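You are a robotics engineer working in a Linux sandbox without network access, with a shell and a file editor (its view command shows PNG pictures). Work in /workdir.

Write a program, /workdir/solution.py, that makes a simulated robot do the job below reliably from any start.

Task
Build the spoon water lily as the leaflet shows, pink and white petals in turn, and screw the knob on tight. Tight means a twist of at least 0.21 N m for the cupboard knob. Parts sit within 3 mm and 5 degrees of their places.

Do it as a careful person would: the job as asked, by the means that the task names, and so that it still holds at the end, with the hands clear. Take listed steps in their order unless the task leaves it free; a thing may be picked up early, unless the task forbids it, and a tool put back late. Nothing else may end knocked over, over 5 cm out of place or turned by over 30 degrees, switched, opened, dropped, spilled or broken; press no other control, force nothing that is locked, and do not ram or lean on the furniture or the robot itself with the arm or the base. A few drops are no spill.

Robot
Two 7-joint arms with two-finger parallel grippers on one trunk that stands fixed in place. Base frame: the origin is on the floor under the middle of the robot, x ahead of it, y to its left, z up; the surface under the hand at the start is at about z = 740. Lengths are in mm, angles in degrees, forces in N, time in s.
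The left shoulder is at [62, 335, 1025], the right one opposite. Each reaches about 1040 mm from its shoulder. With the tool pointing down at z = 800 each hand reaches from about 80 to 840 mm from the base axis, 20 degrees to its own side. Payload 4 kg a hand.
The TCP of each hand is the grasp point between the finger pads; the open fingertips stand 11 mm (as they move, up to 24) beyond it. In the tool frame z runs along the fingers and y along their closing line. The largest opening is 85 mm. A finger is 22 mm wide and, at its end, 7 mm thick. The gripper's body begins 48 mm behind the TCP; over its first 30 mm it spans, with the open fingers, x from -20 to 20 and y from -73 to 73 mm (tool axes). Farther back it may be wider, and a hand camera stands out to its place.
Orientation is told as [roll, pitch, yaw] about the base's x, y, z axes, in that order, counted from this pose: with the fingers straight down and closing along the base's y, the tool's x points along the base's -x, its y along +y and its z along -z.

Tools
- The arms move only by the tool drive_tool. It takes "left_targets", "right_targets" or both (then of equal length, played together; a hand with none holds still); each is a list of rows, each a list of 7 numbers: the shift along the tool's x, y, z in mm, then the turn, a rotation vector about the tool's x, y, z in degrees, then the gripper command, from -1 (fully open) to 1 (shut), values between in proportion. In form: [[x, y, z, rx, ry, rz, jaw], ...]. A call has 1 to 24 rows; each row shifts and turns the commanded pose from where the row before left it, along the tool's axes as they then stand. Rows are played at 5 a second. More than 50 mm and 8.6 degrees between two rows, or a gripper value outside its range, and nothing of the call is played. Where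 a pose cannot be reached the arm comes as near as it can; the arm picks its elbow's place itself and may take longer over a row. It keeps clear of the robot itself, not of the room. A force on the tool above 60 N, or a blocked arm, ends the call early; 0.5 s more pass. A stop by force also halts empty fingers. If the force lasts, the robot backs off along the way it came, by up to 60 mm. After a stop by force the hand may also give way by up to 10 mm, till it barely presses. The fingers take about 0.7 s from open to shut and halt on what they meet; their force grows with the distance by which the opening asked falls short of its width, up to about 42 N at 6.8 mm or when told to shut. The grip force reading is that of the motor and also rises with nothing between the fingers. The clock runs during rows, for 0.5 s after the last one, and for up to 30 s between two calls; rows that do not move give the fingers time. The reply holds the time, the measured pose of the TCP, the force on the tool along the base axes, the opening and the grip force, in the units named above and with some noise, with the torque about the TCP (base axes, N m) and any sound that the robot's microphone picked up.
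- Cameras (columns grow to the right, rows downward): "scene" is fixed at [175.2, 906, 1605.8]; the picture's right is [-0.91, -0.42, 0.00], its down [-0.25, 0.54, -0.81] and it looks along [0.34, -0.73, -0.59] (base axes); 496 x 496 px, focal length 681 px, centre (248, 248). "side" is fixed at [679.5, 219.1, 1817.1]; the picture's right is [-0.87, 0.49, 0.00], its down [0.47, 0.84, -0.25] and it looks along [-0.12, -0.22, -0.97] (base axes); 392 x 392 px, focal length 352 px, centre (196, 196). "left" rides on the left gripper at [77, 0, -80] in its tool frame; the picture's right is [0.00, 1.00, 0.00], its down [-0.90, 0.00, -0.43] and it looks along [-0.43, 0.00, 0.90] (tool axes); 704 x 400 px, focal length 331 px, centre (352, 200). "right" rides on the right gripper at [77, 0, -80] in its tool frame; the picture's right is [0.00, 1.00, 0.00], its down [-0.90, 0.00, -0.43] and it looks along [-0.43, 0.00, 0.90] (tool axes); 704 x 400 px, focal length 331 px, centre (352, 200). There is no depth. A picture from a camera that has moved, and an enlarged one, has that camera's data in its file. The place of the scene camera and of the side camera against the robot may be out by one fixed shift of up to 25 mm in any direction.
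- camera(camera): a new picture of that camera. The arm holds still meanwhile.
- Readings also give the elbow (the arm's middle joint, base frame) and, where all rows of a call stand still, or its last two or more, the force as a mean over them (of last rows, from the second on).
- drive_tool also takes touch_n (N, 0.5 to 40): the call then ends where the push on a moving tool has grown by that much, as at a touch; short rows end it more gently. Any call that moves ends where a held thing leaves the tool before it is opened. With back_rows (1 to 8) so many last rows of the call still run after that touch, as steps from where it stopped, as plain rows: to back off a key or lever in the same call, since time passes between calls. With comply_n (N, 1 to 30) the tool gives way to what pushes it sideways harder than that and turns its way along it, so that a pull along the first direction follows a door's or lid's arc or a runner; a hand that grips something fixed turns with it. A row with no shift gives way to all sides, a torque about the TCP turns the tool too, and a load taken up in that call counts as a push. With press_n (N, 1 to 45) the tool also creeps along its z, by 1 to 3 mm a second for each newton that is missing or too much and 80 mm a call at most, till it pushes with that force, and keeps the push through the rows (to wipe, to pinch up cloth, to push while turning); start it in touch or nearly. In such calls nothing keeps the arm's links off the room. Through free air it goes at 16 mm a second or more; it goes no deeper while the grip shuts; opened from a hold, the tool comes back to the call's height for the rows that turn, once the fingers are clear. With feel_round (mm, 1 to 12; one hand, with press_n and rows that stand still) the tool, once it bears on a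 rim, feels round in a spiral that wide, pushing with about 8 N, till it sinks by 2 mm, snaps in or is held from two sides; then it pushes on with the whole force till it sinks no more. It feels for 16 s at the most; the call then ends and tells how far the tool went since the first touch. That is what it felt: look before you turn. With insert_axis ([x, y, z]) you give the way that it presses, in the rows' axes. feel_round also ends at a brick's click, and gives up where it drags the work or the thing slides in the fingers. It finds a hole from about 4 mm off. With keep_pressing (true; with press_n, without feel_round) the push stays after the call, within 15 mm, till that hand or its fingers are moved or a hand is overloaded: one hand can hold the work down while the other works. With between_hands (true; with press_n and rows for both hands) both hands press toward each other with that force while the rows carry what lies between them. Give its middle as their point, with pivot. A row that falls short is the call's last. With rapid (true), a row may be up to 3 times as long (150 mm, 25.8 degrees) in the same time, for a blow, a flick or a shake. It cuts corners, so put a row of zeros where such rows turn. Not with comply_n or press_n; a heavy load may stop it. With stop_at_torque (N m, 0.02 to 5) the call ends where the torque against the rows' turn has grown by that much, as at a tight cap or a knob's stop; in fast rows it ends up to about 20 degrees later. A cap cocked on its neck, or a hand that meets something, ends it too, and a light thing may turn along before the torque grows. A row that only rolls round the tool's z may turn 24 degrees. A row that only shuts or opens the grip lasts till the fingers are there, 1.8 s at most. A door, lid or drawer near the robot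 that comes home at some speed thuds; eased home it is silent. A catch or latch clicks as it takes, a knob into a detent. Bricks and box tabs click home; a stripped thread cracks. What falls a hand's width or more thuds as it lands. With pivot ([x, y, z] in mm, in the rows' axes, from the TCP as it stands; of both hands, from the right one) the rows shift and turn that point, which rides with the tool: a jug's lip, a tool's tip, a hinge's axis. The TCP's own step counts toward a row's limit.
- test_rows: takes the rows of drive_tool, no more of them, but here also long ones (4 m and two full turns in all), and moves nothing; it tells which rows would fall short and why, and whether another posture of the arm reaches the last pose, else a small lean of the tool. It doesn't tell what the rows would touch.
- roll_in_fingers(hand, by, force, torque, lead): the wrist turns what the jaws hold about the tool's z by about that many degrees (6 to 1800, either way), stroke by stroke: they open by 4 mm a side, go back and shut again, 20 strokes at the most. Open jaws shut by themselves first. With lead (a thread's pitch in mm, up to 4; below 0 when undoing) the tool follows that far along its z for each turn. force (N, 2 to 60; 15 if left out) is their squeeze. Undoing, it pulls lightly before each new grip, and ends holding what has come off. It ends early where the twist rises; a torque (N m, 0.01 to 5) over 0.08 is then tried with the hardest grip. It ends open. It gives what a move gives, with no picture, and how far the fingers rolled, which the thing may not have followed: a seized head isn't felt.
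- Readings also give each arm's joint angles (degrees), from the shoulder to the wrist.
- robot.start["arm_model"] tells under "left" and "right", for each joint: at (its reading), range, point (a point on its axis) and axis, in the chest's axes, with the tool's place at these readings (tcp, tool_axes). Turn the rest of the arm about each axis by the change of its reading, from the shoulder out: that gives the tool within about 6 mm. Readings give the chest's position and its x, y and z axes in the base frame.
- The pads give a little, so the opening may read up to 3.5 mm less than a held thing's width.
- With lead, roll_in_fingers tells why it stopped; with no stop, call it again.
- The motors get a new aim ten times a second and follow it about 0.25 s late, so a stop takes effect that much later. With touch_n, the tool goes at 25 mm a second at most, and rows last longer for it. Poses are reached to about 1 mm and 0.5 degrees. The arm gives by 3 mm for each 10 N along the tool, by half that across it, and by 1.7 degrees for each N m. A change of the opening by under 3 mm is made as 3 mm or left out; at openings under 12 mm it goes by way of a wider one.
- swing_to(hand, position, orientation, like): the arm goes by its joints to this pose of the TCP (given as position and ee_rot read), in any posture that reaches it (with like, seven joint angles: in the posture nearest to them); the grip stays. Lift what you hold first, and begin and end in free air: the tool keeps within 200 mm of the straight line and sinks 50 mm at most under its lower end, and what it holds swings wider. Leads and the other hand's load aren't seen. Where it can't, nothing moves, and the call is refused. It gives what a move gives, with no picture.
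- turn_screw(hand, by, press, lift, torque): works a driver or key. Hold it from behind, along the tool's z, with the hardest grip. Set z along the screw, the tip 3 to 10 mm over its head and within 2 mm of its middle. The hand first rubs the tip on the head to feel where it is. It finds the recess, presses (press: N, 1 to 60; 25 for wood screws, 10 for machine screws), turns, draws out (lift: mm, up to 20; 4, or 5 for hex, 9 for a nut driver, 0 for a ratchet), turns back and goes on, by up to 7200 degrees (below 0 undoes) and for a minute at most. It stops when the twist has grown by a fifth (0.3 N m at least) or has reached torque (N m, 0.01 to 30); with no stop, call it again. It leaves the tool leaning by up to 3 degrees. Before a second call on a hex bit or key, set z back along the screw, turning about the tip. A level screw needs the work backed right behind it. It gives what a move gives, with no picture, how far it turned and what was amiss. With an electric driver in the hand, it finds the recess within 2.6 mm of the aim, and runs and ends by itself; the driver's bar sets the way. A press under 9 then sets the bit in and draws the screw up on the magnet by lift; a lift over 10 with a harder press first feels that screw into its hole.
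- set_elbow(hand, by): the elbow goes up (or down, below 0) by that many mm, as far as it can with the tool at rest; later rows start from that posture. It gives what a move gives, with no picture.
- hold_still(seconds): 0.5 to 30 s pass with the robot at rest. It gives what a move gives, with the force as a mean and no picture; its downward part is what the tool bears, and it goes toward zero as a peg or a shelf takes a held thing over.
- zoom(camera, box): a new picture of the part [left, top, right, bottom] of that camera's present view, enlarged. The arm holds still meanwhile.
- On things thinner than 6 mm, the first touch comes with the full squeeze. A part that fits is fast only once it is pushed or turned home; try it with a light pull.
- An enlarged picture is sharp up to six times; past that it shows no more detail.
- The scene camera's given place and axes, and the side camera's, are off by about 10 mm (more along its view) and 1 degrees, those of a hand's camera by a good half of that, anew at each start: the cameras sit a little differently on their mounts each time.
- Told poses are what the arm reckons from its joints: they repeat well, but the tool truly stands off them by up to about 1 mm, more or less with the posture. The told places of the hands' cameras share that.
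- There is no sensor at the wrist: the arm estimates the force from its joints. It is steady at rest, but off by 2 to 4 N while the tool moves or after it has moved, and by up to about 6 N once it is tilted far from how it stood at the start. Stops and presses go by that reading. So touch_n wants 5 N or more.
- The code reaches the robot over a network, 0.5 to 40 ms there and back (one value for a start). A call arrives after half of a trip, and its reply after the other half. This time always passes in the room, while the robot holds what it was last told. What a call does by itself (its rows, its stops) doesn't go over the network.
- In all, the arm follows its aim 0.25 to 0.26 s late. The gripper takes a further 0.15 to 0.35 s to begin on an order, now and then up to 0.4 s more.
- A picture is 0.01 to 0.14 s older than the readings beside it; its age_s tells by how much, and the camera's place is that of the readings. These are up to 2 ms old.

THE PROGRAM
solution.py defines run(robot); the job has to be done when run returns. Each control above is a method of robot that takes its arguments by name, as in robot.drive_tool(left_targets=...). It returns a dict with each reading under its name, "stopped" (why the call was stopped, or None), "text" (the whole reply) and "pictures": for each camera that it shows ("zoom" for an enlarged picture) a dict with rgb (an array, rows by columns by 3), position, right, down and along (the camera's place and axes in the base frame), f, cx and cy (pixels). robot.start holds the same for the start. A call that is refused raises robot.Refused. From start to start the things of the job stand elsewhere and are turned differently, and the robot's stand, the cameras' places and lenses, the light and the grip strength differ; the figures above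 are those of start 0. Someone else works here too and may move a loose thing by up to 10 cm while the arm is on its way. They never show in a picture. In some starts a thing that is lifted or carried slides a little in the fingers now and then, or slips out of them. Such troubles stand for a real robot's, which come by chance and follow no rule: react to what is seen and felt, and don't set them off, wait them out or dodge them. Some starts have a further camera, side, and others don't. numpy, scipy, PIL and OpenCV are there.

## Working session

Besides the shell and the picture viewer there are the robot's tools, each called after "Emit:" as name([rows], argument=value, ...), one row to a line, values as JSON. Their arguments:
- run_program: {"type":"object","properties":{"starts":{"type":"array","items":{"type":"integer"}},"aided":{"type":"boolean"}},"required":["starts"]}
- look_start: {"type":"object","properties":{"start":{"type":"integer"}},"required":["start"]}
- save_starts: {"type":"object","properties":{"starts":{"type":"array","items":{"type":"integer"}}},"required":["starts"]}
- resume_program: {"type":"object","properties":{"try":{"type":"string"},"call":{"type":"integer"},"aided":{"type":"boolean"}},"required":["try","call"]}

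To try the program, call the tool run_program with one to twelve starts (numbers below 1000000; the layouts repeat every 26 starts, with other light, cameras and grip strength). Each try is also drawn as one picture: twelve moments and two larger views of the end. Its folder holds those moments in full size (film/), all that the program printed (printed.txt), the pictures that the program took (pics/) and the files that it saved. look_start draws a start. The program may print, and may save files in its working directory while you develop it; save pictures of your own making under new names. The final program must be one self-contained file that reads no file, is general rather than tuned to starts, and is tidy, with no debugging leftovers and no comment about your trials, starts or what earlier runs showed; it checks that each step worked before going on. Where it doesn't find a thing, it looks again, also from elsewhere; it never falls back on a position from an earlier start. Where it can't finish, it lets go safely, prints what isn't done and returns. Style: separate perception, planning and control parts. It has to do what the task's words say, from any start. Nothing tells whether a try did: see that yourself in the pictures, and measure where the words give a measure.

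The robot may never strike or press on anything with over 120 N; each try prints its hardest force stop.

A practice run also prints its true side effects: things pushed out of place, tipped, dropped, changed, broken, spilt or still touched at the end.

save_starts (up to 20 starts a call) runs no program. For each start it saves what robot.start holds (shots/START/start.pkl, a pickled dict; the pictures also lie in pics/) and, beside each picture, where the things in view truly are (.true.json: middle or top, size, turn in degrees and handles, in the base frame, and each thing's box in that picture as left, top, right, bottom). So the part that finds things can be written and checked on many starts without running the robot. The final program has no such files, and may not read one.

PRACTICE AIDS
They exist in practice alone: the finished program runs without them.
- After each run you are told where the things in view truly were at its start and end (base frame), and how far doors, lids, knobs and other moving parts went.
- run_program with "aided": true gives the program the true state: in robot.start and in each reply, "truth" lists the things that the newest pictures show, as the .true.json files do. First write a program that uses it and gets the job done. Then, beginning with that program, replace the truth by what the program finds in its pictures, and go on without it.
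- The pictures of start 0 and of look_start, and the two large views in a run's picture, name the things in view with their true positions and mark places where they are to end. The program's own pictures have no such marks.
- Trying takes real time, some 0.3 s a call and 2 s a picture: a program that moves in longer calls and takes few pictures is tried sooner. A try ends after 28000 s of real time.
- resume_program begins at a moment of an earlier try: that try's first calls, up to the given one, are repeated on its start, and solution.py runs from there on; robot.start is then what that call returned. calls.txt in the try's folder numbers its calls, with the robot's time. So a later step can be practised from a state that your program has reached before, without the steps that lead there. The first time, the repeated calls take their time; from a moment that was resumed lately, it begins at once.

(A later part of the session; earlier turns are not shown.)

```bash
cd /workdir && ls && wc -l src/*.py
```

```text
build.py
c4.py
c5.py
c6.py
c7.py
c8.py
c9.py
cal1.py
cal2.py
cal3.py
col1.py
d1.py
d2.py
d3.py
d4.py
d5.py
d6.py
d7.py
dev.py
e1.py
e2.py
e3.py
e4.py
e5.py
e6.py
e7.py
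e8.py
ed.py
ed1.py
ex1.py
ex10.py
ex11.py
ex12.py
ex13.py
ex14.py
ex15.py
ex16.py
ex17.py
ex18.py
ex19.py
ex2.py
ex20.py
ex3.py
ex4.py
ex5.py
ex5lib.py
ex6.py
ex7.py
ex8.py
ex9.py
exb.py
exlib.py
grip1.py
hm.py
hooks.py
lg.py
log.txt
m1.py
m2.py
m3.py
m4.py
m5.py
m6.py
mont.py
p0.py
p1.py
p2.py
p3.py
pics
q1.py
q2.py
q3.py
q4.py
runs
s1.py
s2.py
s3.py
s4.py
s5.py
s6.py
s7.py
s8.py
s9.py
shape1.py
shape2.py
shape3.py
shape4.py
shots
showlog.py
sk.py
solution.py
src
src_043
src_049
src_053
st.py
start0
sv.py
t1.py
t2.py
tb.py
truth.py
u1.py
u10.py
u11.py
u2.py
u3.py
u4.py
u5.py
u6.py
u7.py
u8.py
u9.py
v
vw.py
w1.py
w2.py
w3.py
w4.py
w5.py
w6.py
w7.py
wm.py
x1.py
y1.py
y2.py
y3.py
y4.py
y5.py
z1.py
z2.py
z3.py
z4.py
z5.py
z6.py
z7.py
z8.py
z9.py
   198 src/a_geometry.py
   148 src/b_models.py
   233 src/c_fit.py
   365 src/d_find.py
   110 src/d_world.py
    92 src/e_arm.py
   628 src/f_plan.py
    86 src/f_route.py
   159 src/g_hand.py
   486 src/h_skills.py
   134 src/i_job.py
  2639 total
```

```bash
cd /workdir && cat src/f_route.py && cat d7.py
```

```text
# ======================================================================================
# Planning: ways through the free air
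# ======================================================================================

def camera_pose(eye, target, top):
    """Looking from the eye at the target, with the picture's top toward that side."""
    along = unit(np.array(target, float) - eye)
    right = unit(np.cross(along, top))
    return frame(np.c_[right, np.cross(along, right), along], eye)


def looking_down(point, height, yaw, aside=0.0, up=15.0):
    """The tool's pose with its camera straight over a point, which shows off the picture's middle."""
    return shift(point + height * Z) @ turn(Z, yaw) @ turn(X, 180 - up) @ turn(Y, aside) @ inverse(CAMERA_MOUNT)


class Router:
    """Ways for one hand. Its body is given by points in the tool's frame, a held thing's included."""

    CRUISE, CARRY = TABLE + 135, TABLE + 65
    LIFT = np.array([0, -1.0, 0, 0, 0, 0, 0])
    FOLD = np.array([0, -1.0, 0, 1.5, 0, -0.5, 0])
    LONGEST_SWING = np.array([45, 45, 45, 45, 45, 45, 150])

    def __init__(self, arm, body, heights, laden):
        self.arm, self.body, self.heights, self.laden = arm, body, heights, laden

    def rise_from(self, tool):
        """The way up to cruising height. A load is carried lower where nothing high is near, not to fall far."""
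        points = place(tool, self.body)
        needed = np.clip(self.heights.under(points, Heights.AMPLE), self.CARRY, self.CRUISE)
        return max(((needed if self.laden else self.CRUISE) - points[:, 2]).max(), 0)

    def line_is_free(self, first, last, margin):
        count = int(np.linalg.norm((last - first)[:3, 3]) / 8) + 1
        return all(self.heights.clears(place(blend(first, last, k / count), self.body), margin)
                   for k in range(1, count + 1))

    def overhead(self, path):
        """The pose at cruising height that leads straight to a path, and the posture there; or None."""
        tool, rise = path[0], self.rise_from(path[0])
        inward = unit((self.arm.shoulder - tool[:3, 3]) * [1, 1, 0])
        tops = [shift(share * rise * (Z + slant * inward)) @ tool
                for share, slant in ((1, 0), (1, 0.2), (1, 0.5), (0.6, 0), (0.6, 0.5), (0.3, 0))]
        postures, strain = self.arm.postures_along([[top, *path] for top in tops])
        for k in np.argsort(strain + 0.5 * np.arange(len(tops))):
            if np.isfinite(strain[k]) and (k == 0 or self.line_is_free(tool, tops[k], Heights.TIGHT)):
                return tops[k], postures[k, 0]
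        return None

    def swing_is_free(self, postures, margin):
        between = np.vstack([np.linspace(a, b, int(np.abs(b - a).max() / 2) + 2)
                             for a, b in zip(postures, postures[1:])])
        tools, joints, _, _ = self.arm.forward(between)
        bodies = self.body @ tools[:, :3, :3].transpose(0, 2, 1) + tools[:, None, :3, 3]
        points = np.hstack([bodies, forearm_points(joints)])
        if margin == Heights.NONE:
            points = points[:, self.heights.clears(points[0, :, None], margin)]
        floor, room = min(self.CRUISE, *bodies[[0, -1], :, 2].min(1)) - 12, self.arm.wall_room(between)
        return (bodies[..., 2].min() > floor and room.min() > min(room[0], room[-1], 95) - 25 + margin[0] / 2
                and self.heights.clears(points, margin).all())

    def swings(self, first, last):
        """The postures through which the arm gets from one posture to another; or None."""
        plain = [[]] + [[first + share * (last - first) + size * way for share in shares]
                        for size in (3, 6, 9, 12, 20, 30) for shares in ([0.5], [0], [1], [0, 1])
                        for way in (self.LIFT, self.FOLD)]
        chance = np.random.default_rng(0)
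        odd = [[first + chance.uniform() * (last - first) + size * chance.normal(size=7)]
               for size in np.linspace(5, 40, 500)]
        for margin, detour in itertools.chain(itertools.product((Heights.WIDE, Heights.ROOMY, Heights.NONE), plain),
                                              itertools.product((Heights.ROOMY, Heights.NONE), odd)):
            postures = [first, *detour, last]
            if all((self.arm.room(posture) > -4).all() for posture in detour) and self.swing_is_free(postures, margin):
                return [posture for a, b in zip(postures, postures[1:])
                        for posture in np.linspace(a, b, int((np.abs(b - a) / self.LONGEST_SWING).max()) + 2)[1:]]
        return None

    def ranked(self, tools, posture, costs=0.0):
        """Of some poses in the free air those that the arm reaches, the best first, weighing in the way there."""
        postures, strain = self.arm.postures_along(np.array(tools)[:, None])
        costs = costs + strain / 3 + np.nan_to_num(np.abs(postures[:, 0] - posture).max(1)) / 400
        return (tools[k] for k in np.argsort(costs)
                if np.isfinite(costs[k]) and self.heights.clears(place(tools[k], self.body), Heights.ROOMY))
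# heights flown with a load, offline
from vw import *
R=[]
for d in sorted(glob.glob('runs/053_start15[2-9]')):
  for t in takes(d)[::2]:
    w,P,S=state(f"{d}/state_{t['call']:04d}.pkl"); p=np.array(re.search(r'\[([-\d. ]+)\] yaw',t['head'])[1].split(),float)
    th=[x for x in w.loose if np.linalg.norm(x.pose[:3,3]-p)<1]
    if not th or 'DRAG' in t['head']: continue
    th=th[0]; G=grasps_of(th.kind); c=P.pick_costs(th,G,P.heights(th))[list(P.arms).index(t['hand'])]; g=G[c.argmin()]
    w.forget(th); held=Thing(th.kind,inverse(g.tool)); arm=P.arms[t['hand']]
    if 'direct' in t['head']: seat=P.best_seat(t['hand'],held,g.width,seats_for(th.kind,w))
    else: seat=P.best_seat(t['hand'],held,g.width,next(P.resting_seats(th.kind,[])))
    if not seat: continue
    out=[]
    for laden in(False,True):
        t0=time.time(); r=Router(arm,np.vstack([hand_points(round(g.width),True),held.points]),P.heights(),laden)
        a=r.overhead([raised(th.pose@g.tool,35)]); T=seat.pose@g.tool; b=r.overhead([raised(T,seat.rise),T])
        ps=a and b and r.swings(a[1],b[1])
        if not ps: out+=[np.nan]*4; continue
        Q=np.vstack([np.linspace(x,y,int(np.abs(y-x)[:6].max())+2) for x,y in zip([a[1]]+ps,ps)]); z=np.array([place(x,held.points)[:,2].min() for x in arm.forward(Q)[0]])-TABLE
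        out+=[z.mean(),z.max(),len(ps),time.time()-t0]
    R.append(out)
    if np.isnan(out).any() or out[5]>out[1]+15: print(d[-3:],t['head'][:90],np.array(out))
R=np.array(R); print(len(R),np.nanmean(R,0),np.nanmax(R,0))
```

```bash
cd /workdir && cat src/h_skills.py
```

```text
# ======================================================================================
# Control: getting about and looking round
# ======================================================================================

class Mover:
    """Moves one hand at a time over the table; the other one waits at its side."""

    # for each hand: y of the camera, and y of the middle of its picture
    STATIONS = {"right": ((-390, -465), (-220, -240), (-40, -40)), "left": ((470, 520), (280, 295), (100, 100))}
    # height, yaw, and the angles aside and up at which a thing shows
    ORBIT = ((245, 90, 0, 0), (245, 80, 28, 12), (420, 0, 0, 15), (245, 0, 28, 12), (245, 0, -28, 12),
             (245, -75, 0, 15))

    def __init__(self, robot):
        readings, self.world = dict(robot.start), World()
        self.hands = {name: Hand(robot, name, readings, self.world.ground) for name in PARKED}
        self.hand = self.hands["left"]
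        self.world.ground.glance([hand.view_from(hand.lens) for hand in self.hands.values()])
        self.planner = Planner(self.world, {name: hand.arm for name, hand in self.hands.items()})

    def router(self):
        body = hand_points(round(self.hand.opening), True)
        if self.world.held:
            body = np.vstack([body, self.world.held.points])
        return Router(self.hand.arm, body, self.planner.heights(), bool(self.world.held))

    def rise(self):
        """Lifts the hand to cruising height."""
        top = self.router().overhead([self.hand.pose])
        self.hand.move(top[0] if top else raised(self.hand.pose, 60))

    def travel(self, *path):
        """Brings the hand to cruising height over the beginning of a path."""
        self.rise()
        router = self.router()
        top = router.overhead(path)
        postures = top and router.swings(self.hand.posture, top[1])
        expect(postures, "the arm finds no way there", NoWay)
        for posture in postures[:-1]:
            self.hand.swing(posture)
        self.hand.swing(postures[-1], top[0])

    def lower(self, tool):
        self.hand.move(tool, pace=10, touch_n=14)

    def go_to_best(self, tools, costs=0.0):
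        """Goes to the best of some poses in the free air; returns whether it reaches any."""
        for tool in itertools.islice(self.router().ranked(tools, self.hand.posture, costs), 4):
            with contextlib.suppress(NoWay):
                self.travel(tool)
                return True
        return False

    def park(self):
        side = PARKED[self.hand.name]
        if np.linalg.norm((side - self.hand.pose[:3, 3])[:2]) > 10 or self.hand.pose[2, 3] < side[2] - 10:
            options = list(itertools.product((0, 50, 100), (90 * self.hand.side, 180)))
            tools = [shift(side + higher * Z) @ turn(Z, yaw) @ TOOL_DOWN for higher, yaw in options]
            expect(self.go_to_best(tools, np.array(options)[:, 0] / 100), "the hand can't be parked")

    def use(self, name):
        if name != self.hand.name:
            self.park()
            self.hand = self.hands[name]

    def station_view(self, y, middle):
        camera = camera_pose([520, y, TABLE + 410], [600, middle, TABLE], self.hand.side * Y)
        self.travel(camera @ inverse(CAMERA_MOUNT))
        return self.hand.look_sharply()

    def calibrate(self):
        """Measures where the camera sits on the hand, by looking at one thing with the wrist turned many ways."""
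        def awkwardness(thing):
            return (np.linalg.norm(thing.centre[:2] - [540, 200 * self.hand.side]) / 800 - thing.score
                    + sum(same_place(thing, other) for other in tried) + (tilt_of(thing.pose) > 90))

        tried = []
        for station in self.STATIONS[self.hand.name][1:] * 2:
            view = self.station_view(*station)
            found = [thing for thing, _ in sightings(view, ["pink spoon", "teaspoon", "large hub", "small hub"], [])]
            if found:
                tried.append(min(found, key=awkwardness))
                if self.calibrate_on(tried[-1]):
                    return
        raise Setback(f"the {self.hand.name} camera could not be calibrated")

    def calibrate_on(self, thing):
        hand, marks, miss = self.hand, [], np.inf
        for height, yaw, aside, up in self.ORBIT:
            if self.go_to_best([looking_down(thing.centre, height, hand.side * yaw - 90, hand.side * aside, up)]):
                view = hand.look(thing.points, 25)
                guesses = [shift(offset) @ thing.pose for offset in corners((-10, 0, 10), (-10, 0, 10), [0])]
                fit = best_fit(thing.solid, guesses, [view], [8, 8, 8, 2, 2, 4], (3, 1.5, 0.8, 0.4, 0.3))
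                if fit.score > FOUND:
                    seen = inverse(view.camera) @ fit.pose
                    marks.append((view.tool, place(seen, centre_of(thing.kind))))
                    hand.mount, miss = fit_mount(marks)
                    thing.pose = view.tool @ hand.mount @ seen
        if len(marks) < len(self.ORBIT) - 1 or miss > 0.7:
            hand.mount = CAMERA_MOUNT
        return hand.mount is not CAMERA_MOUNT

    def survey(self):
        views = []
        for name, stations in self.STATIONS.items():
            self.use(name)
            self.rise()
            self.hand.grip(WIDEST)
            if self.hand.mount is CAMERA_MOUNT:
                self.calibrate()
            views += [self.station_view(*station) for station in stations]
        self.world.survey(views)

    def view_over(self, point, height=290.0, side=None):
        """A sharp view of a point from about straight above, or from a side; None if there is none."""
        self.rise()
        if not self.world.held:
            self.hand.grip(WIDEST)
        inward = unit((self.hand.arm.shoulder - point) * [1, 1, 0])
        top = point + height * Z + (0 if side is None else place(turn(Z, side), 0.45 * height * X))
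        options = list(itertools.product((0, 60, 120, 200), range(0, 360, 45)))
        tools = [camera_pose(top + back * inward, point, turn(Z, yaw)[:3, 0]) @ turn(X, -10) @ inverse(CAMERA_MOUNT)
                 for back, yaw in options]
        return self.hand.look_sharply() if self.go_to_best(tools, np.array(options)[:, 0] / 200) else None

    def look_over(self, point, height=290.0, sides=(90, -90)):
        """Brings what is known of a place up to date, with the hand on its side of the table."""
        if not self.world.held and point[1] * self.hand.side < -150:
            self.use("left" if point[1] > 0 else "right")
        views = [self.view_over(point, height, side) for side in sides]
        if any(views):
            self.world.review([view for view in views if view])

    def load(self):
        """The held thing as something that may stand before the lens."""
        held = self.world.held
        return [(held.solid, self.hand.pose @ held.pose)] if held else []

    def find_lily(self):
        for side in (None, 180, 90, -90):
            view = self.view_over(self.world.crown.centre, 330, side)
            if view and self.world.follow_lily([view], self.load()):
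                return
        raise Setback("the lily is nowhere to be seen")


# ======================================================================================
# Control: taking parts, building them in and putting them down
# ======================================================================================

class Handler(Mover):
    HOVER, NEAR = 35.0, 13.0
    TIGHT = 0.21                # N m

    def __init__(self, robot):
        super().__init__(robot)
        self.grasp = None
        self.firm = False       # whether the present hold is good for building the thing in
        self.gripped = None     # how the held thing sat in the fingers when it last slid or was taken
        self.aim = None         # the tool's pose for the grasp or the seat at hand
        self.lost_at = None     # where a thing was last known to be
        self.twist = 0.0        # what the knob has been tightened with

    def obstacles(self, *without):
        """All that may hide something from the camera at present."""
        return as_obstacles(self.world.others(*without)) + ([] if self.world.held in without else self.load())

    def lose(self, thing, why):
        self.lost_at = thing.centre
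        self.world.forget(thing)
        raise Setback(f"the {thing.kind} {why}")

    def reach_for(self, pick):
        """Brings the fingertips to just before a thing."""
        self.use(pick.hand)
        hand, world, thing, grasp = self.hand, self.world, pick.thing, pick.grasp
        planned, self.aim = self.planner.pick_cost(hand.name, thing, grasp), thing.pose @ grasp.tool
        self.rise()
        hand.grip(grasp.opening)
        self.travel(raised(thing.pose @ grasp.tool, self.HOVER), thing.pose @ grasp.tool)
        self.lost_at = thing.centre
        world.review([hand.look()])
        expect(thing in world.things, f"the {thing.kind} is no longer where it was")
        if thing in world.lily:
            self.lower(raised(thing.pose @ grasp.tool, self.HOVER))
            self.measure_base(world.crown, [hand.look(world.crown.points, 10)], 3.0)
        else:
            self.close_in(thing, grasp)
        expect(self.planner.pick_cost(hand.name, thing, grasp) < max(planned + 1, Planner.DETOUR),
               f"there is less room round the {thing.kind} than it seemed")
        hand.settle(grasp.backed(thing.pose @ grasp.tool, 8), fingertip(grasp.width) * Z)

    def seize(self, pick):
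        self.reach_for(pick)
        hand, thing, grasp = self.hand, pick.thing, pick.grasp
        hand.line(thing.pose @ grasp.tool, pace=2, still=1, touch_n=7)
        if np.linalg.norm((hand.pose - thing.pose @ grasp.tool)[:3, 3]) > 2.5:
            self.lose(thing, "can't be reached: the fingers met something")
        hand.grip(0)
        if not -6 < hand.opening - grasp.width < 2.5 or hand.opening < 1.5:
            hand.grip(grasp.opening)
            hand.move(grasp.backed(hand.pose, self.NEAR))
            self.lose(thing, "is not between the fingers as it should be")
        self.world.forget(thing)

    def take(self, pick):
        self.seize(pick)
        self.grasp, self.firm, self.gripped = pick.grasp, pick.grasp.firm, inverse(self.hand.pose) @ pick.thing.pose
        self.world.held, self.lost_at = Thing(pick.thing.kind, self.gripped), None
        self.hand.move(raised(self.hand.pose, self.HOVER), pace=15)
        self.aim = None
        self.check_hold()

    def drag(self, pick):
        """Moves the lily or a rack just over the table."""
        self.seize(pick)
        hand, world, start = self.hand, self.world, self.hand.pose
        if not hand.line(raised(start, 4), pace=2):
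            hand.line(shift(pick.pull) @ raised(start, 4), pace=3, still=1, touch_n=15)
        pull = (hand.pose - start)[:3, 3] * [1, 1, 0]
        hand.line(shift(pull) @ start, pace=2, still=2)
        hand.grip(pick.grasp.opening)
        world.moved[pick.thing.kind] += pull
        if pick.thing in world.lily:
            world.move_lily(pick.thing, shift(pull) @ pick.thing.pose)
        else:
            world.loose.append(Thing(pick.thing.kind, shift(pull) @ pick.thing.pose))
        hand.move(raised(hand.pose, 2 * self.HOVER), pace=10)
        self.aim = self.lost_at = None
        if pick.thing in world.lily:
            self.find_lily()
        self.look_over(pick.thing.centre, 330.0)

    def line_up(self, pick):
        """Turns the small hub on the rod, so that its slots stand over the petals as the leaflet shows."""
        self.seize(pick)
        hand, hub = self.hand, pick.thing
        turned = hub.pose @ turn(Z, misalignment(self.world))
        hand.line(turned @ inverse(hub.pose) @ hand.pose, still=2)
        self.world.move_lily(hub, turned)
        hand.grip(pick.grasp.opening)
        hand.move(raised(hand.pose, self.HOVER), pace=10)
        self.aim = self.lost_at = None
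        self.measure_base(hub, [hand.look(hub.points, 10)], 3.0)

    def push(self, pick):
        """Pushes a spoon over the table with the shut fingers."""
        self.reach_for(pick)
        hand, thing = self.hand, pick.thing
        hand.move(thing.pose @ pick.grasp.tool, pace=2, still=1, touch_n=7)
        self.world.forget(thing)
        hand.line(shift(pick.pull) @ thing.pose @ pick.grasp.tool, pace=4, touch_n=9)
        hand.line(shift(-5 * unit(pick.pull)) @ hand.pose, pace=5, touch_n=9)
        self.planner.failures[hand.name].append(self.aim)
        self.aim, self.lost_at = None, thing.centre + pick.pull
        hand.move(raised(hand.pose, self.HOVER), pace=10)

    def close_in(self, thing, grasp):
        """Comes down to just before a thing, measuring it on the way."""
        self.lower(raised(grasp.backed(thing.pose @ grasp.tool, self.NEAR), self.HOVER - self.NEAR))
        views = [self.hand.look(thing.points, 10)]
        seen = refit_lying(thing, views[0], views, (2, 1, 0.5, 0.3), self.world.others(thing))
        if seen.score < FOUND:
            self.lose(thing, "is no longer where it was")
        if not grasp.width:
            otherwise = np.linalg.norm(seen.centre - thing.centre) > 6
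            pose = shift((seen.centre - thing.centre) * [1, 1, 0]) @ thing.pose
        elif "spoon" in thing.kind:
            otherwise, pose = gap_between(thing, seen.pose) > 8, seen.pose
        else:
            otherwise = angle_between(seen.pose[:3, 2], thing.pose[:3, 2]) > 12
            pose = shift(seen.centre - thing.centre) @ thing.pose
        thing.pose = seen.pose if otherwise else pose
        expect(not otherwise, f"the {thing.kind} lies otherwise than it seemed")
        self.lower(grasp.backed(thing.pose @ grasp.tool, self.NEAR))
        if grasp.width:
            views, others = views + [self.hand.look(thing.points)], self.obstacles(thing)
            if fit_solid(thing.solid, pose, views[1:], lying_slack(thing, 1), (1, 0.5), others).score < 0.35:
                self.lose(thing, "is no longer where it was")
            thing.pose = fit_solid(thing.solid, pose, views, lying_slack(thing, 1.5), (1.5, 0.7, 0.4, 0.3), others).pose
            thing.pose = grounded(thing, views[-1])

    def check_hold(self):
        """Measures how the held thing sits in the fingers. If it has slid and little of it shows,
        the hold is no longer trusted."""
        hand, held = self.hand, self.world.held
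        views, others = [hand.look(place(hand.pose, held.points), 8)], self.obstacles(held)
        expect(self.is_holding(), f"the {held.kind} has slipped out")
        slack, blurs = [1, 1, 1, 3, 3, 3] if "spoon" in held.kind else [2, 2, 2, 3, 4, 3], (2, 1, 0.5, 0.3)
        fit = fit_solid(held.solid, hand.pose @ self.gripped, views, slack, blurs, others)
        if fit.score < 0.6:
            tips = shift(0, 0, fingertip(self.grasp.width) - 3)
            guesses = [hand.pose @ shift(x, 0, z) @ tips @ turn(Y, angle) @ inverse(tips) @ self.gripped
                       for x, z, angle in itertools.product((-5, 0, 5), (-5, 0, 5), range(-24, 25, 12))]
            other = best_fit(held.solid, guesses, views, [2, 2, 2, 3, 4, 3], blurs, others)
            fit = other if other.score > fit.score + 0.15 and other.count > 0.75 * fit.count else fit
        held.pose = inverse(hand.pose) @ fit.pose
        slid = gap_between(held, self.gripped)
        if fit.score < 0.45 or (slid > 5 and fit.count < 60):
            self.firm = False
        elif slid > 2.5 and fit.count >= 60:
            self.gripped = held.pose

    def is_holding(self):
        return self.hand.opening > max(self.grasp.width - 7, 1.0)

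    def tool_for(self, seat, height=0.0):
        return raised(seat.pose, height) @ inverse(self.world.held.pose)

    def height_over(self, seat):
        return (self.hand.pose @ self.world.held.pose - seat.pose)[2, 3]

    def choose_seat(self, seats):
        return self.planner.best_seat(self.hand.name, self.world.held, self.grasp.width, seats)

    def let_go(self, rise):
        """Opens the fingers and backs away; returns the thing at the place where it was left."""
        hand, thing = self.hand, Thing(self.world.held.kind, self.hand.pose @ self.world.held.pose)
        hand.grip(max(self.grasp.width + 6, 14))
        self.world.held, self.lost_at = None, thing.centre
        hand.move(self.grasp.backed(hand.pose, self.NEAR), pace=5)
        hand.move(raised(hand.pose, rise - self.NEAR), pace=15)
        return thing

    def put_down(self, wanted):
        """Lays the held thing on a free spot, so that it can be taken anew for a wanted seat."""
        kind = self.world.held.kind
        choices = (seats + [Seat(raised(seat.pose, 7), seat.rise, cost=seat.cost + 4) for seat in seats]
                   for seats in self.planner.resting_seats(kind, wanted))
        seat = next(filter(None, map(self.choose_seat, choices)), None)
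        expect(seat, f"there is no place to put the {kind} down")
        self.travel(self.tool_for(seat, seat.rise), self.tool_for(seat))
        self.lower(self.tool_for(seat, seat.rise))
        self.check_hold()
        if not self.hand.line(self.tool_for(seat, 10), pace=5, touch_n=10):
            self.hand.line(self.tool_for(seat, 0.3), pace=2, still=1, touch_n=6)
        self.let_go(self.HOVER)

    def peek(self, seat):
        """Looks past the held thing at the place where it is to go in."""
        hand, held, base = self.hand, self.world.held, seat.base
        top = self.router().overhead([self.tool_for(seat, seat.rise), self.tool_for(seat)])
        expect(top, "the arm finds no way to the lily")
        mouth = place(seat.pose, ring(5, seat.entry, 8))
        body = place(base.pose, base.solid.pieces[0].points[::3]) + 3 * Z
        hubs = as_obstacles(self.world.built("large hub", "small hub"))
        offsets = np.vstack([np.zeros(3), *(ring(radius, 0, 8) for radius in (30, 55, 80))])
        tools, shown = [shift(offset) @ top[0] for offset in offsets], []
        for tool in tools:
            view, load = hand.view_from(hand.lens, tool), [(held.solid, tool @ held.pose)]
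            shown.append(view.shows(body, load, 3).mean() + view.shows(mouth, load + hubs, -0.5).mean())
        costs = np.linalg.norm(offsets, axis=1) / 150 - 2 * np.array(shown)
        expect(self.go_to_best(tools, costs), "the arm finds no way to the lily")
        self.measure_base(base, [hand.look(base.points, 10)], 3.0)

    def measure_base(self, base, views, doubt):
        """Measures the lily by one of its parts, which may be off by some mm and, if a hub, turned."""
        slack = doubt * np.array([1, 1, 0.3, 0.05, 0.05, 1.5])
        turns = doubt * np.array([0, -3, 3, -6, 6] if "hub" in base.kind and doubt > 1 else [0])
        fit = best_fit(base.solid, [base.pose @ turn(Z, angle) for angle in turns], views, slack, (doubt, 1, 0.5, 0.3),
                       self.obstacles(base), doubt=lambda pose: angle_between(pose[:3, 0], base.pose[:3, 0]) / 400)
        if fit.score < 0.45:
            self.find_lily()
            raise Setback(f"the {base.kind} is not where it was")
        self.world.move_lily(base, fit.pose)

    def seat_now(self, slots):
        """The best seat for the held part, rather in one of these slots."""
        seats = seats_for(self.world.held.kind, self.world)
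        for seat in seats:
            seat.cost = 0.0 if seat.slot in slots else 3.0
        return self.choose_seat(seats)

    def build_in(self, wanted):
        """Puts the held part into the lily; returns whether it can be brought there as it is held."""
        slots = [seat.slot for seat in wanted]
        seat = self.seat_now(slots)
        if seat:
            self.peek(seat)
            self.check_hold()
            seat = self.seat_now([seat.slot])
        if not seat or not self.firm or (self.world.held.kind == "knob" and not self.holds_squarely()):
            return False
        self.aim = self.tool_for(seat)
        self.approach(seat)
        seat = self.insert(seat)
        if self.world.held.kind == "knob":
            self.screw_on()
        else:
            thing = self.let_go(self.HOVER)
            expect(self.confirm(thing.kind, [seat], [self.hand.look(thing.points)]),
                   f"the {thing.kind} does not sit in its place")
        self.aim = self.lost_at = None
        return True

    def holds_squarely(self):
        """Whether the held part's axis is that of the tool."""
        pose = self.world.held.pose
        return abs(pose[0, 3]) < 1.5 and abs(pose[0, 2]) < np.sin(np.radians(4))

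    def approach(self, seat):
        hover = self.tool_for(seat, seat.rise)
        top = self.router().overhead([hover, self.tool_for(seat)])
        expect(top, "the arm finds no way to the lily")
        if np.linalg.norm(rotation_vector(inverse(self.hand.pose) @ top[0])) < 15:
            self.hand.move(top[0], pace=20)
        else:
            self.travel(hover, self.tool_for(seat))
        self.lower(hover)

    def insert(self, seat):
        """Brings the held part down into its seat; returns that seat as last measured."""
        hand, held, base = self.hand, self.world.held, seat.base
        for attempt in range(3):
            self.check_hold()
            expect(self.firm, f"the {held.kind} has slid in the fingers")
            if seat.slot is not None:
                self.measure_base(base, [hand.look(base.points)], 1.0)
                seat = slot_seat(base, seat.slot)
            hand.move(self.tool_for(seat, seat.entry + 3), pace=10, touch_n=10)
            hand.settle(self.tool_for(seat, seat.entry + 3), held.pose[:3, 3])
            hand.line(self.tool_for(seat, -4), pace=3, touch_n=7)
            expect(self.is_holding(), f"the {held.kind} has slipped out")
            entered = self.height_over(seat) < seat.entry - 4      # drawn out now, it could take its base along
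            if (attempt or entered) and self.height_over(seat) > 1.5:
                hand.play([[0] * 6] * 5, press_n=8, feel_round=3, insert_axis=hand.downward)
            if self.height_over(seat) < max(seat.entry - 4, 1.5):
                return seat
            hand.move(raised(hand.pose, seat.rise - self.height_over(seat)), pace=8)
        self.firm = False
        raise Setback(f"the {held.kind} does not go in")

    def confirm(self, kind, seats, views):
        """Checks that a part sits in one of these seats, if need be from other sides as well."""
        enough = 0.68 if "spoon" in kind else FOUND
        for side in (None, 90, -90, 180):
            if views:
                fits = [fit_solid(SHAPES[kind], seat.pose, views[-2:], [1.5, 1.5, 1.5, 2, 3, 3], (2, 1, 0.5, 0.3),
                                  self.obstacles()) for seat in seats]
                fit, seat = max(zip(fits, seats), key=lambda pair: pair[0].score)
                off = inverse(seat.pose) @ fit.pose
                level = tilt_of(off) < (6 if "spoon" in kind else 12)
                if fit.score > enough and np.linalg.norm(off[:3, 3]) < 3 and level and kind != "knob":
                    pose = fit.pose if "spoon" in kind else seat.pose @ turn(Z, heading(off[:, 0]))
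                    self.world.lily.append(Thing(kind, pose))
                    return True
            if side != 180:
                views = views + list(filter(None, [self.view_over(Thing(kind, seats[0].pose).centre, 220, side)]))
        if views and fit.score > enough:
            self.world.loose.append(Thing(kind, fit.pose))
        return False

    def screw_on(self):
        """Turns the knob down its thread and tightens it. The hand is set square anew after every two turns."""
        hand, square, turns, twists = self.hand, self.hand.pose, 0.0, [0.0]
        while max(twists) < self.TIGHT + 0.03 and len(twists) < 5 and turns < 24:
            angle, stopped = hand.roll(by=720, force=15, torque=0.3, lead=KNOB_LEAD)
            turns += angle / 360
            self.square_up(raised(square, -min(turns * KNOB_LEAD, KNOB_TRAVEL)))
            if stopped or turns * KNOB_LEAD > KNOB_TRAVEL + 3:
                twists.append(self.tighten())
        self.twist = max(twists)
        self.world.lily.append(self.let_go(self.HOVER))

    def square_up(self, square):
        """Brings the open hand back onto the axis of a pose, with room for the wrist to turn on."""
        self.hand.grip(self.grasp.opening)
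        for share in (0.0, 0.5, 1.0):
            turned = self.hand.pose @ turn(Z, share * (-35 - self.hand.wrist_roll))
            self.hand.move(square @ turn(Z, heading((inverse(square) @ turned)[:, 0])), touch_n=12)

    def tighten(self):
        """Turns the knob on with the hardest grip, by one of its lobes at the most; returns the greatest twist,
        taken as a mean over some steps and set against that of the same steps in the free air."""
        twists, means = self.hand.twists(2.0), []
        free = np.mean(list(itertools.islice(twists, 10)))
        self.hand.grip(0)
        expect(self.is_holding(), "the knob has come off")
        borne = list(itertools.islice(twists, 7))
        while len(borne) < 24 and max(means, default=0) < self.TIGHT + 0.07:
            borne.append(next(twists))
            means.append(np.mean(borne[-8:]) - free)
        self.hand.grip(self.grasp.opening)
        return max(means)
```

```bash
cd /workdir && cat src/i_job.py src/g_hand.py
```

```text
# ======================================================================================
# The job
# ======================================================================================

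class GiveUp(Exception):
    """The job can't be finished."""


class Job(Handler):
    """The leaflet's steps in their order."""

    PATIENCE = 14               # moves and tries for one part
    VANTAGES = [np.array([x, y, TABLE]) for y in (-450, -150, 150, 450) for x in (400, 720)]

    def __init__(self, robot):
        super().__init__(robot)
        self.linings_left = 3

    def lacking(self, kinds):
        return [kind for kind in kinds if len(self.world.built(kind)) < LOOKS[kind].count]

    def next_kinds(self):
        return next(filter(None, map(self.lacking, STEPS)), [])

    def do(self):
        while self.next_kinds():
            self.persist(self.advance)
        if self.twist < self.TIGHT:
            raise GiveUp("the knob does not get tight")

    def persist(self, step):
        """Repeats a step till it tells that it has worked."""
        for _ in range(self.PATIENCE):
            try:
                if step():
                    return
            except (Setback, ValueError, cv2.error) as setback:     # the last two: a picture that is of no use
                print(f"Trying again: {setback}.")
                self.recover()
        raise GiveUp("a step keeps failing")

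    def recover(self):
        self.hand.rest(1.0)
        if self.aim is not None:
            self.planner.failures[self.hand.name].append(self.aim)
            self.aim = None
        if self.world.held and not self.is_holding():
            self.lost_at = place(self.hand.pose, self.world.held.centre) * [1, 1, 0] + (TABLE + 10) * Z
            self.world.held = None

    def advance(self):
        """One move toward the next part's being built in; returns whether it is."""
        world, kinds, built = self.world, self.next_kinds(), len(self.world.lily)
        if world.held:
            return self.deliver(seats_for(world.held.kind, world) if world.held.kind in kinds else [])
        self.find(kinds)
        if kinds == ["stand"]:
            world.lily = world.lying("stand")
            world.forget(world.crown)
        if len(world.lily) > built:
            return True
        pick = self.choose_pick(kinds)
        if pick.pull is not None:
            (self.drag if pick.grasp.width else self.push)(pick)
        elif pick.thing in world.lily:
            self.linings_left -= 1
            self.line_up(pick)
        else:
            self.take(pick)
            self.firm &= pick.direct
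            return self.deliver(pick.seats)
        return False

    def deliver(self, wanted):
        """Builds the held part in, or else puts it down at a better place."""
        if wanted and self.firm and self.build_in(wanted):
            return True
        self.put_down(wanted)
        return False

    def choose_pick(self, kinds):
        pick = (self.planner.stand_pick()
                or (self.linings_left and self.planner.lining_pick())
                or (self.world.built("large hub") and self.planner.clearing_pick())
                or self.planner.next_pick(kinds, self.hand.name))
        if not pick:
            self.lose(self.world.lying(*kinds)[0], "can't be taken as it seems to lie")
        return pick

    def find(self, kinds):
        """Looks for what has been lost, and makes sure that all parts of these kinds are known."""
        def lacks(some):
            return sorted(set(some) & set(self.world.missing()))

        if self.world.ground.edges is None:
            self.survey()
        if self.lost_at is not None:
            if self.world.lily and np.linalg.norm((self.lost_at - self.world.crown.centre)[:2]) < 100:
                for kind in lacks(kinds):
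                    self.confirm(kind, seats_for(kind, self.world), [])
            for point in [self.lost_at, *(self.lost_at + ring(130, 0, 4))]:
                if lacks(PARTS):
                    self.look_over(point)
            self.lost_at = None
        for point in self.world.ground.unknown_places()[:4] + self.VANTAGES:
            if lacks(kinds):
                self.look_over(point, 340.0)
        if lacks(kinds):
            self.world.vanished.clear()
            self.survey()
        if lacks(kinds):
            raise GiveUp(f"a {lacks(kinds)[0]} is nowhere to be seen")

    def withdraw(self):
        """Puts down what the hand holds, and clears the table; returns whether that is done."""
        if self.world.held:
            self.put_down([])
        self.park()
        return True


def run(robot):
    job = Job(robot)
    try:
        job.do()
        print(f"The lily is built, and its knob is tightened with about {job.twist:.2f} N m.")
    except GiveUp as reason:
        print(f"Stopped: {reason}. Not built in: {', '.join(job.lacking(PARTS)) or 'nothing'}.")
    try:
        job.persist(job.withdraw)
    except GiveUp:
        print("The hand could not be brought to its side.")


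# ======================================================================================
# Control: one hand's moves, grip and camera
# ======================================================================================

class Setback(Exception):
    """A step has not worked; the job may go on after a new look."""


class NoWay(Setback):
    """The arm can't get to where it is wanted."""


def expect(condition, otherwise, setback=Setback):
    if not condition:
        raise setback(otherwise)


class Hand:
    """One arm of the robot, as it last reported itself."""

    GIVE = 1.7                  # degrees for each N m

    def __init__(self, robot, name, readings, ground):
        self.robot, self.name, self.readings = robot, name, readings
        self.arm = Arm(robot.start, name, ground)
        self.mount, self.side = CAMERA_MOUNT, np.sign(PARKED[name][1])
        self.jaw = 1 - 2 * min(self.opening / WIDEST, 1)
        self.lens = robot.start["pictures"][name]

    def reading(self, what):
        return self.readings[f"{self.name}_{what}"]

    @property
    def pose(self):
        return pose_from_reading(self.reading("position"), self.reading("ee_rot"))

    @property
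    def posture(self):
        return np.array(self.reading("joint angles"))

    @property
    def wrist_roll(self):
        """How far the last joint stands from its middle, counted about the tool's z."""
        return self.posture[6] * np.sign(self.arm.axes[6] @ self.arm.tool[:3, 2])

    @property
    def opening(self):
        return float(self.reading("width"))

    @property
    def downward(self):
        """Straight down, in the tool's axes."""
        return (-self.pose[2, :3]).tolist()

    def call(self, control, **arguments):
        try:
            reply = getattr(self.robot, control)(**arguments)
        except self.robot.Refused as refusal:
            raise NoWay(f"{control} was refused: {refusal}") from refusal
        self.readings.update(reply)
        return reply

    def play(self, rows, **options):
        """Plays rows of six numbers with the present grip; returns why they were stopped, if so."""
        rows = [[*map(float, row), self.jaw] for row in rows]
        for first in range(0, len(rows), 24):
            reply = self.call("drive_tool", **{f"{self.name}_targets": rows[first:first + 24]}, **options)
            if reply["stopped"]:
                return reply["stopped"]
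        return None

    def line(self, target, pace=30.0, still=0, **options):
        """Moves the tool straight to a pose, by at most pace mm a row, then rests some rows."""
        way = inverse(self.pose) @ target
        count = int(max(np.linalg.norm(way[:3, 3]) / pace, np.linalg.norm(rotation_vector(way)) / 7)) + 1
        stations = [blend(np.eye(4), way, k / count) for k in range(count + 1)]
        steps = [inverse(a) @ b for a, b in zip(stations, stations[1:])]
        return self.play([[*step[:3, 3], *rotation_vector(step)] for step in steps] + [[0] * 6] * still, **options)

    def settle(self, target, point=(0, 0, 0), tolerance=0.4):
        """Corrects the tool's pose till a point that rides on it is where the target puts it."""
        for _ in range(5):
            miss = np.linalg.norm(place(self.pose, point) - place(target, point))
            if miss < tolerance and np.linalg.norm(rotation_vector(inverse(self.pose) @ target)) < 0.6:
                break
            self.line(blend(self.pose, target, 1.0 if miss > 2 else 0.75), pace=10, still=2)

    def move(self, target, **options):
        """A straight move that should meet nothing."""
        if np.linalg.norm(target - self.pose) > 0.05:
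            stopped = self.line(target, **options)
            expect(not stopped, f"a move was stopped: {stopped}")

    def swing(self, posture, target=None, halvings=3):
        """Goes by the joints to a posture, in shorter swings if need be."""
        target = self.arm.forward(posture[None])[0][0] if target is None else target
        position, orientation = reading_from_pose(target)
        try:
            stopped = self.call("swing_to", hand=self.name, position=position, orientation=orientation,
                                like=posture.tolist())["stopped"]
            expect(not stopped, f"a swing was stopped: {stopped}")
        except NoWay:
            if not halvings:
                raise
            self.swing((self.posture + posture) / 2, None, halvings - 1)
            self.swing(posture, target, halvings - 1)

    def rest(self, seconds=0.5):
        self.call("hold_still", seconds=seconds)

    def grip(self, opening):
        jaw = float(np.clip(1 - 2 * opening / WIDEST, -1, 1))
        if jaw != self.jaw:
            self.jaw = jaw
            self.play([[0] * 6])

    def roll(self, **arguments):
        """Turns what is between the fingers stroke by stroke; returns how far, and why that stopped, if so."""
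        reply = self.call("roll_in_fingers", hand=self.name, **arguments)
        self.jaw = 1 - 2 * self.opening / WIDEST
        return abs(reply["fingers rolled"]), reply["stopped"]

    def twists(self, step):
        """Rolls the wrist on by steps; after each, yields the torque against it. That is the mean of two rough
        measures, the arm's own estimate and how far it gives, and has an offset."""
        aim = self.pose
        while True:
            self.play([[0, 0, 0, 0, 0, step]] + [[0] * 6] * 2)
            aim = aim @ turn(Z, step)
            behind = rotation_vector(inverse(self.pose) @ aim)[2]
            yield (behind / self.GIVE - self.pose[:3, 2] @ self.reading("ft_torque")) / 2

    def view_from(self, picture, tool=None):
        return View(picture, self.pose if tool is None else tool, self.mount, fingers_solid(round(self.opening)))

    def look(self, points=None, margin=6.0):
        """A picture of the hand's camera, enlarged on the given points with a margin in mm."""
        self.rest()
        whole = self.view_from(self.lens)
        if points is not None:
            pixels = np.clip(whole.project(points), 0, whole.size)
            span = np.ptp(pixels, axis=0) + 2 * margin * whole.scale_at(np.mean(points, axis=0))
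            size = whole.size * max((span / whole.size).max(), 1 / 6)
            if size[0] < 0.9 * whole.size[0]:
                first = np.clip((pixels.min(0) + pixels.max(0) - size) / 2, 0, whole.size - size)
                box = [*first.tolist(), *(first + size).tolist()]
                return self.view_from(self.robot.zoom(camera=self.name, box=box)["pictures"]["zoom"])
        return self.view_from(self.robot.camera(camera=self.name)["pictures"][self.name])

    def look_sharply(self):
        """The whole picture of the hand's camera, put together from enlarged quarters."""
        self.rest()
        picture = self.robot.camera(camera=self.name)["pictures"][self.name]
        height, width = (side // 2 for side in picture["rgb"].shape[:2])
        boxes = [[left, top, left + width, top + height] for top in (0, height) for left in (0, width)]
        tiles = [self.robot.zoom(camera=self.name, box=box)["pictures"]["zoom"] for box in boxes]
        return self.view_from(sharpened(picture, tiles))
```

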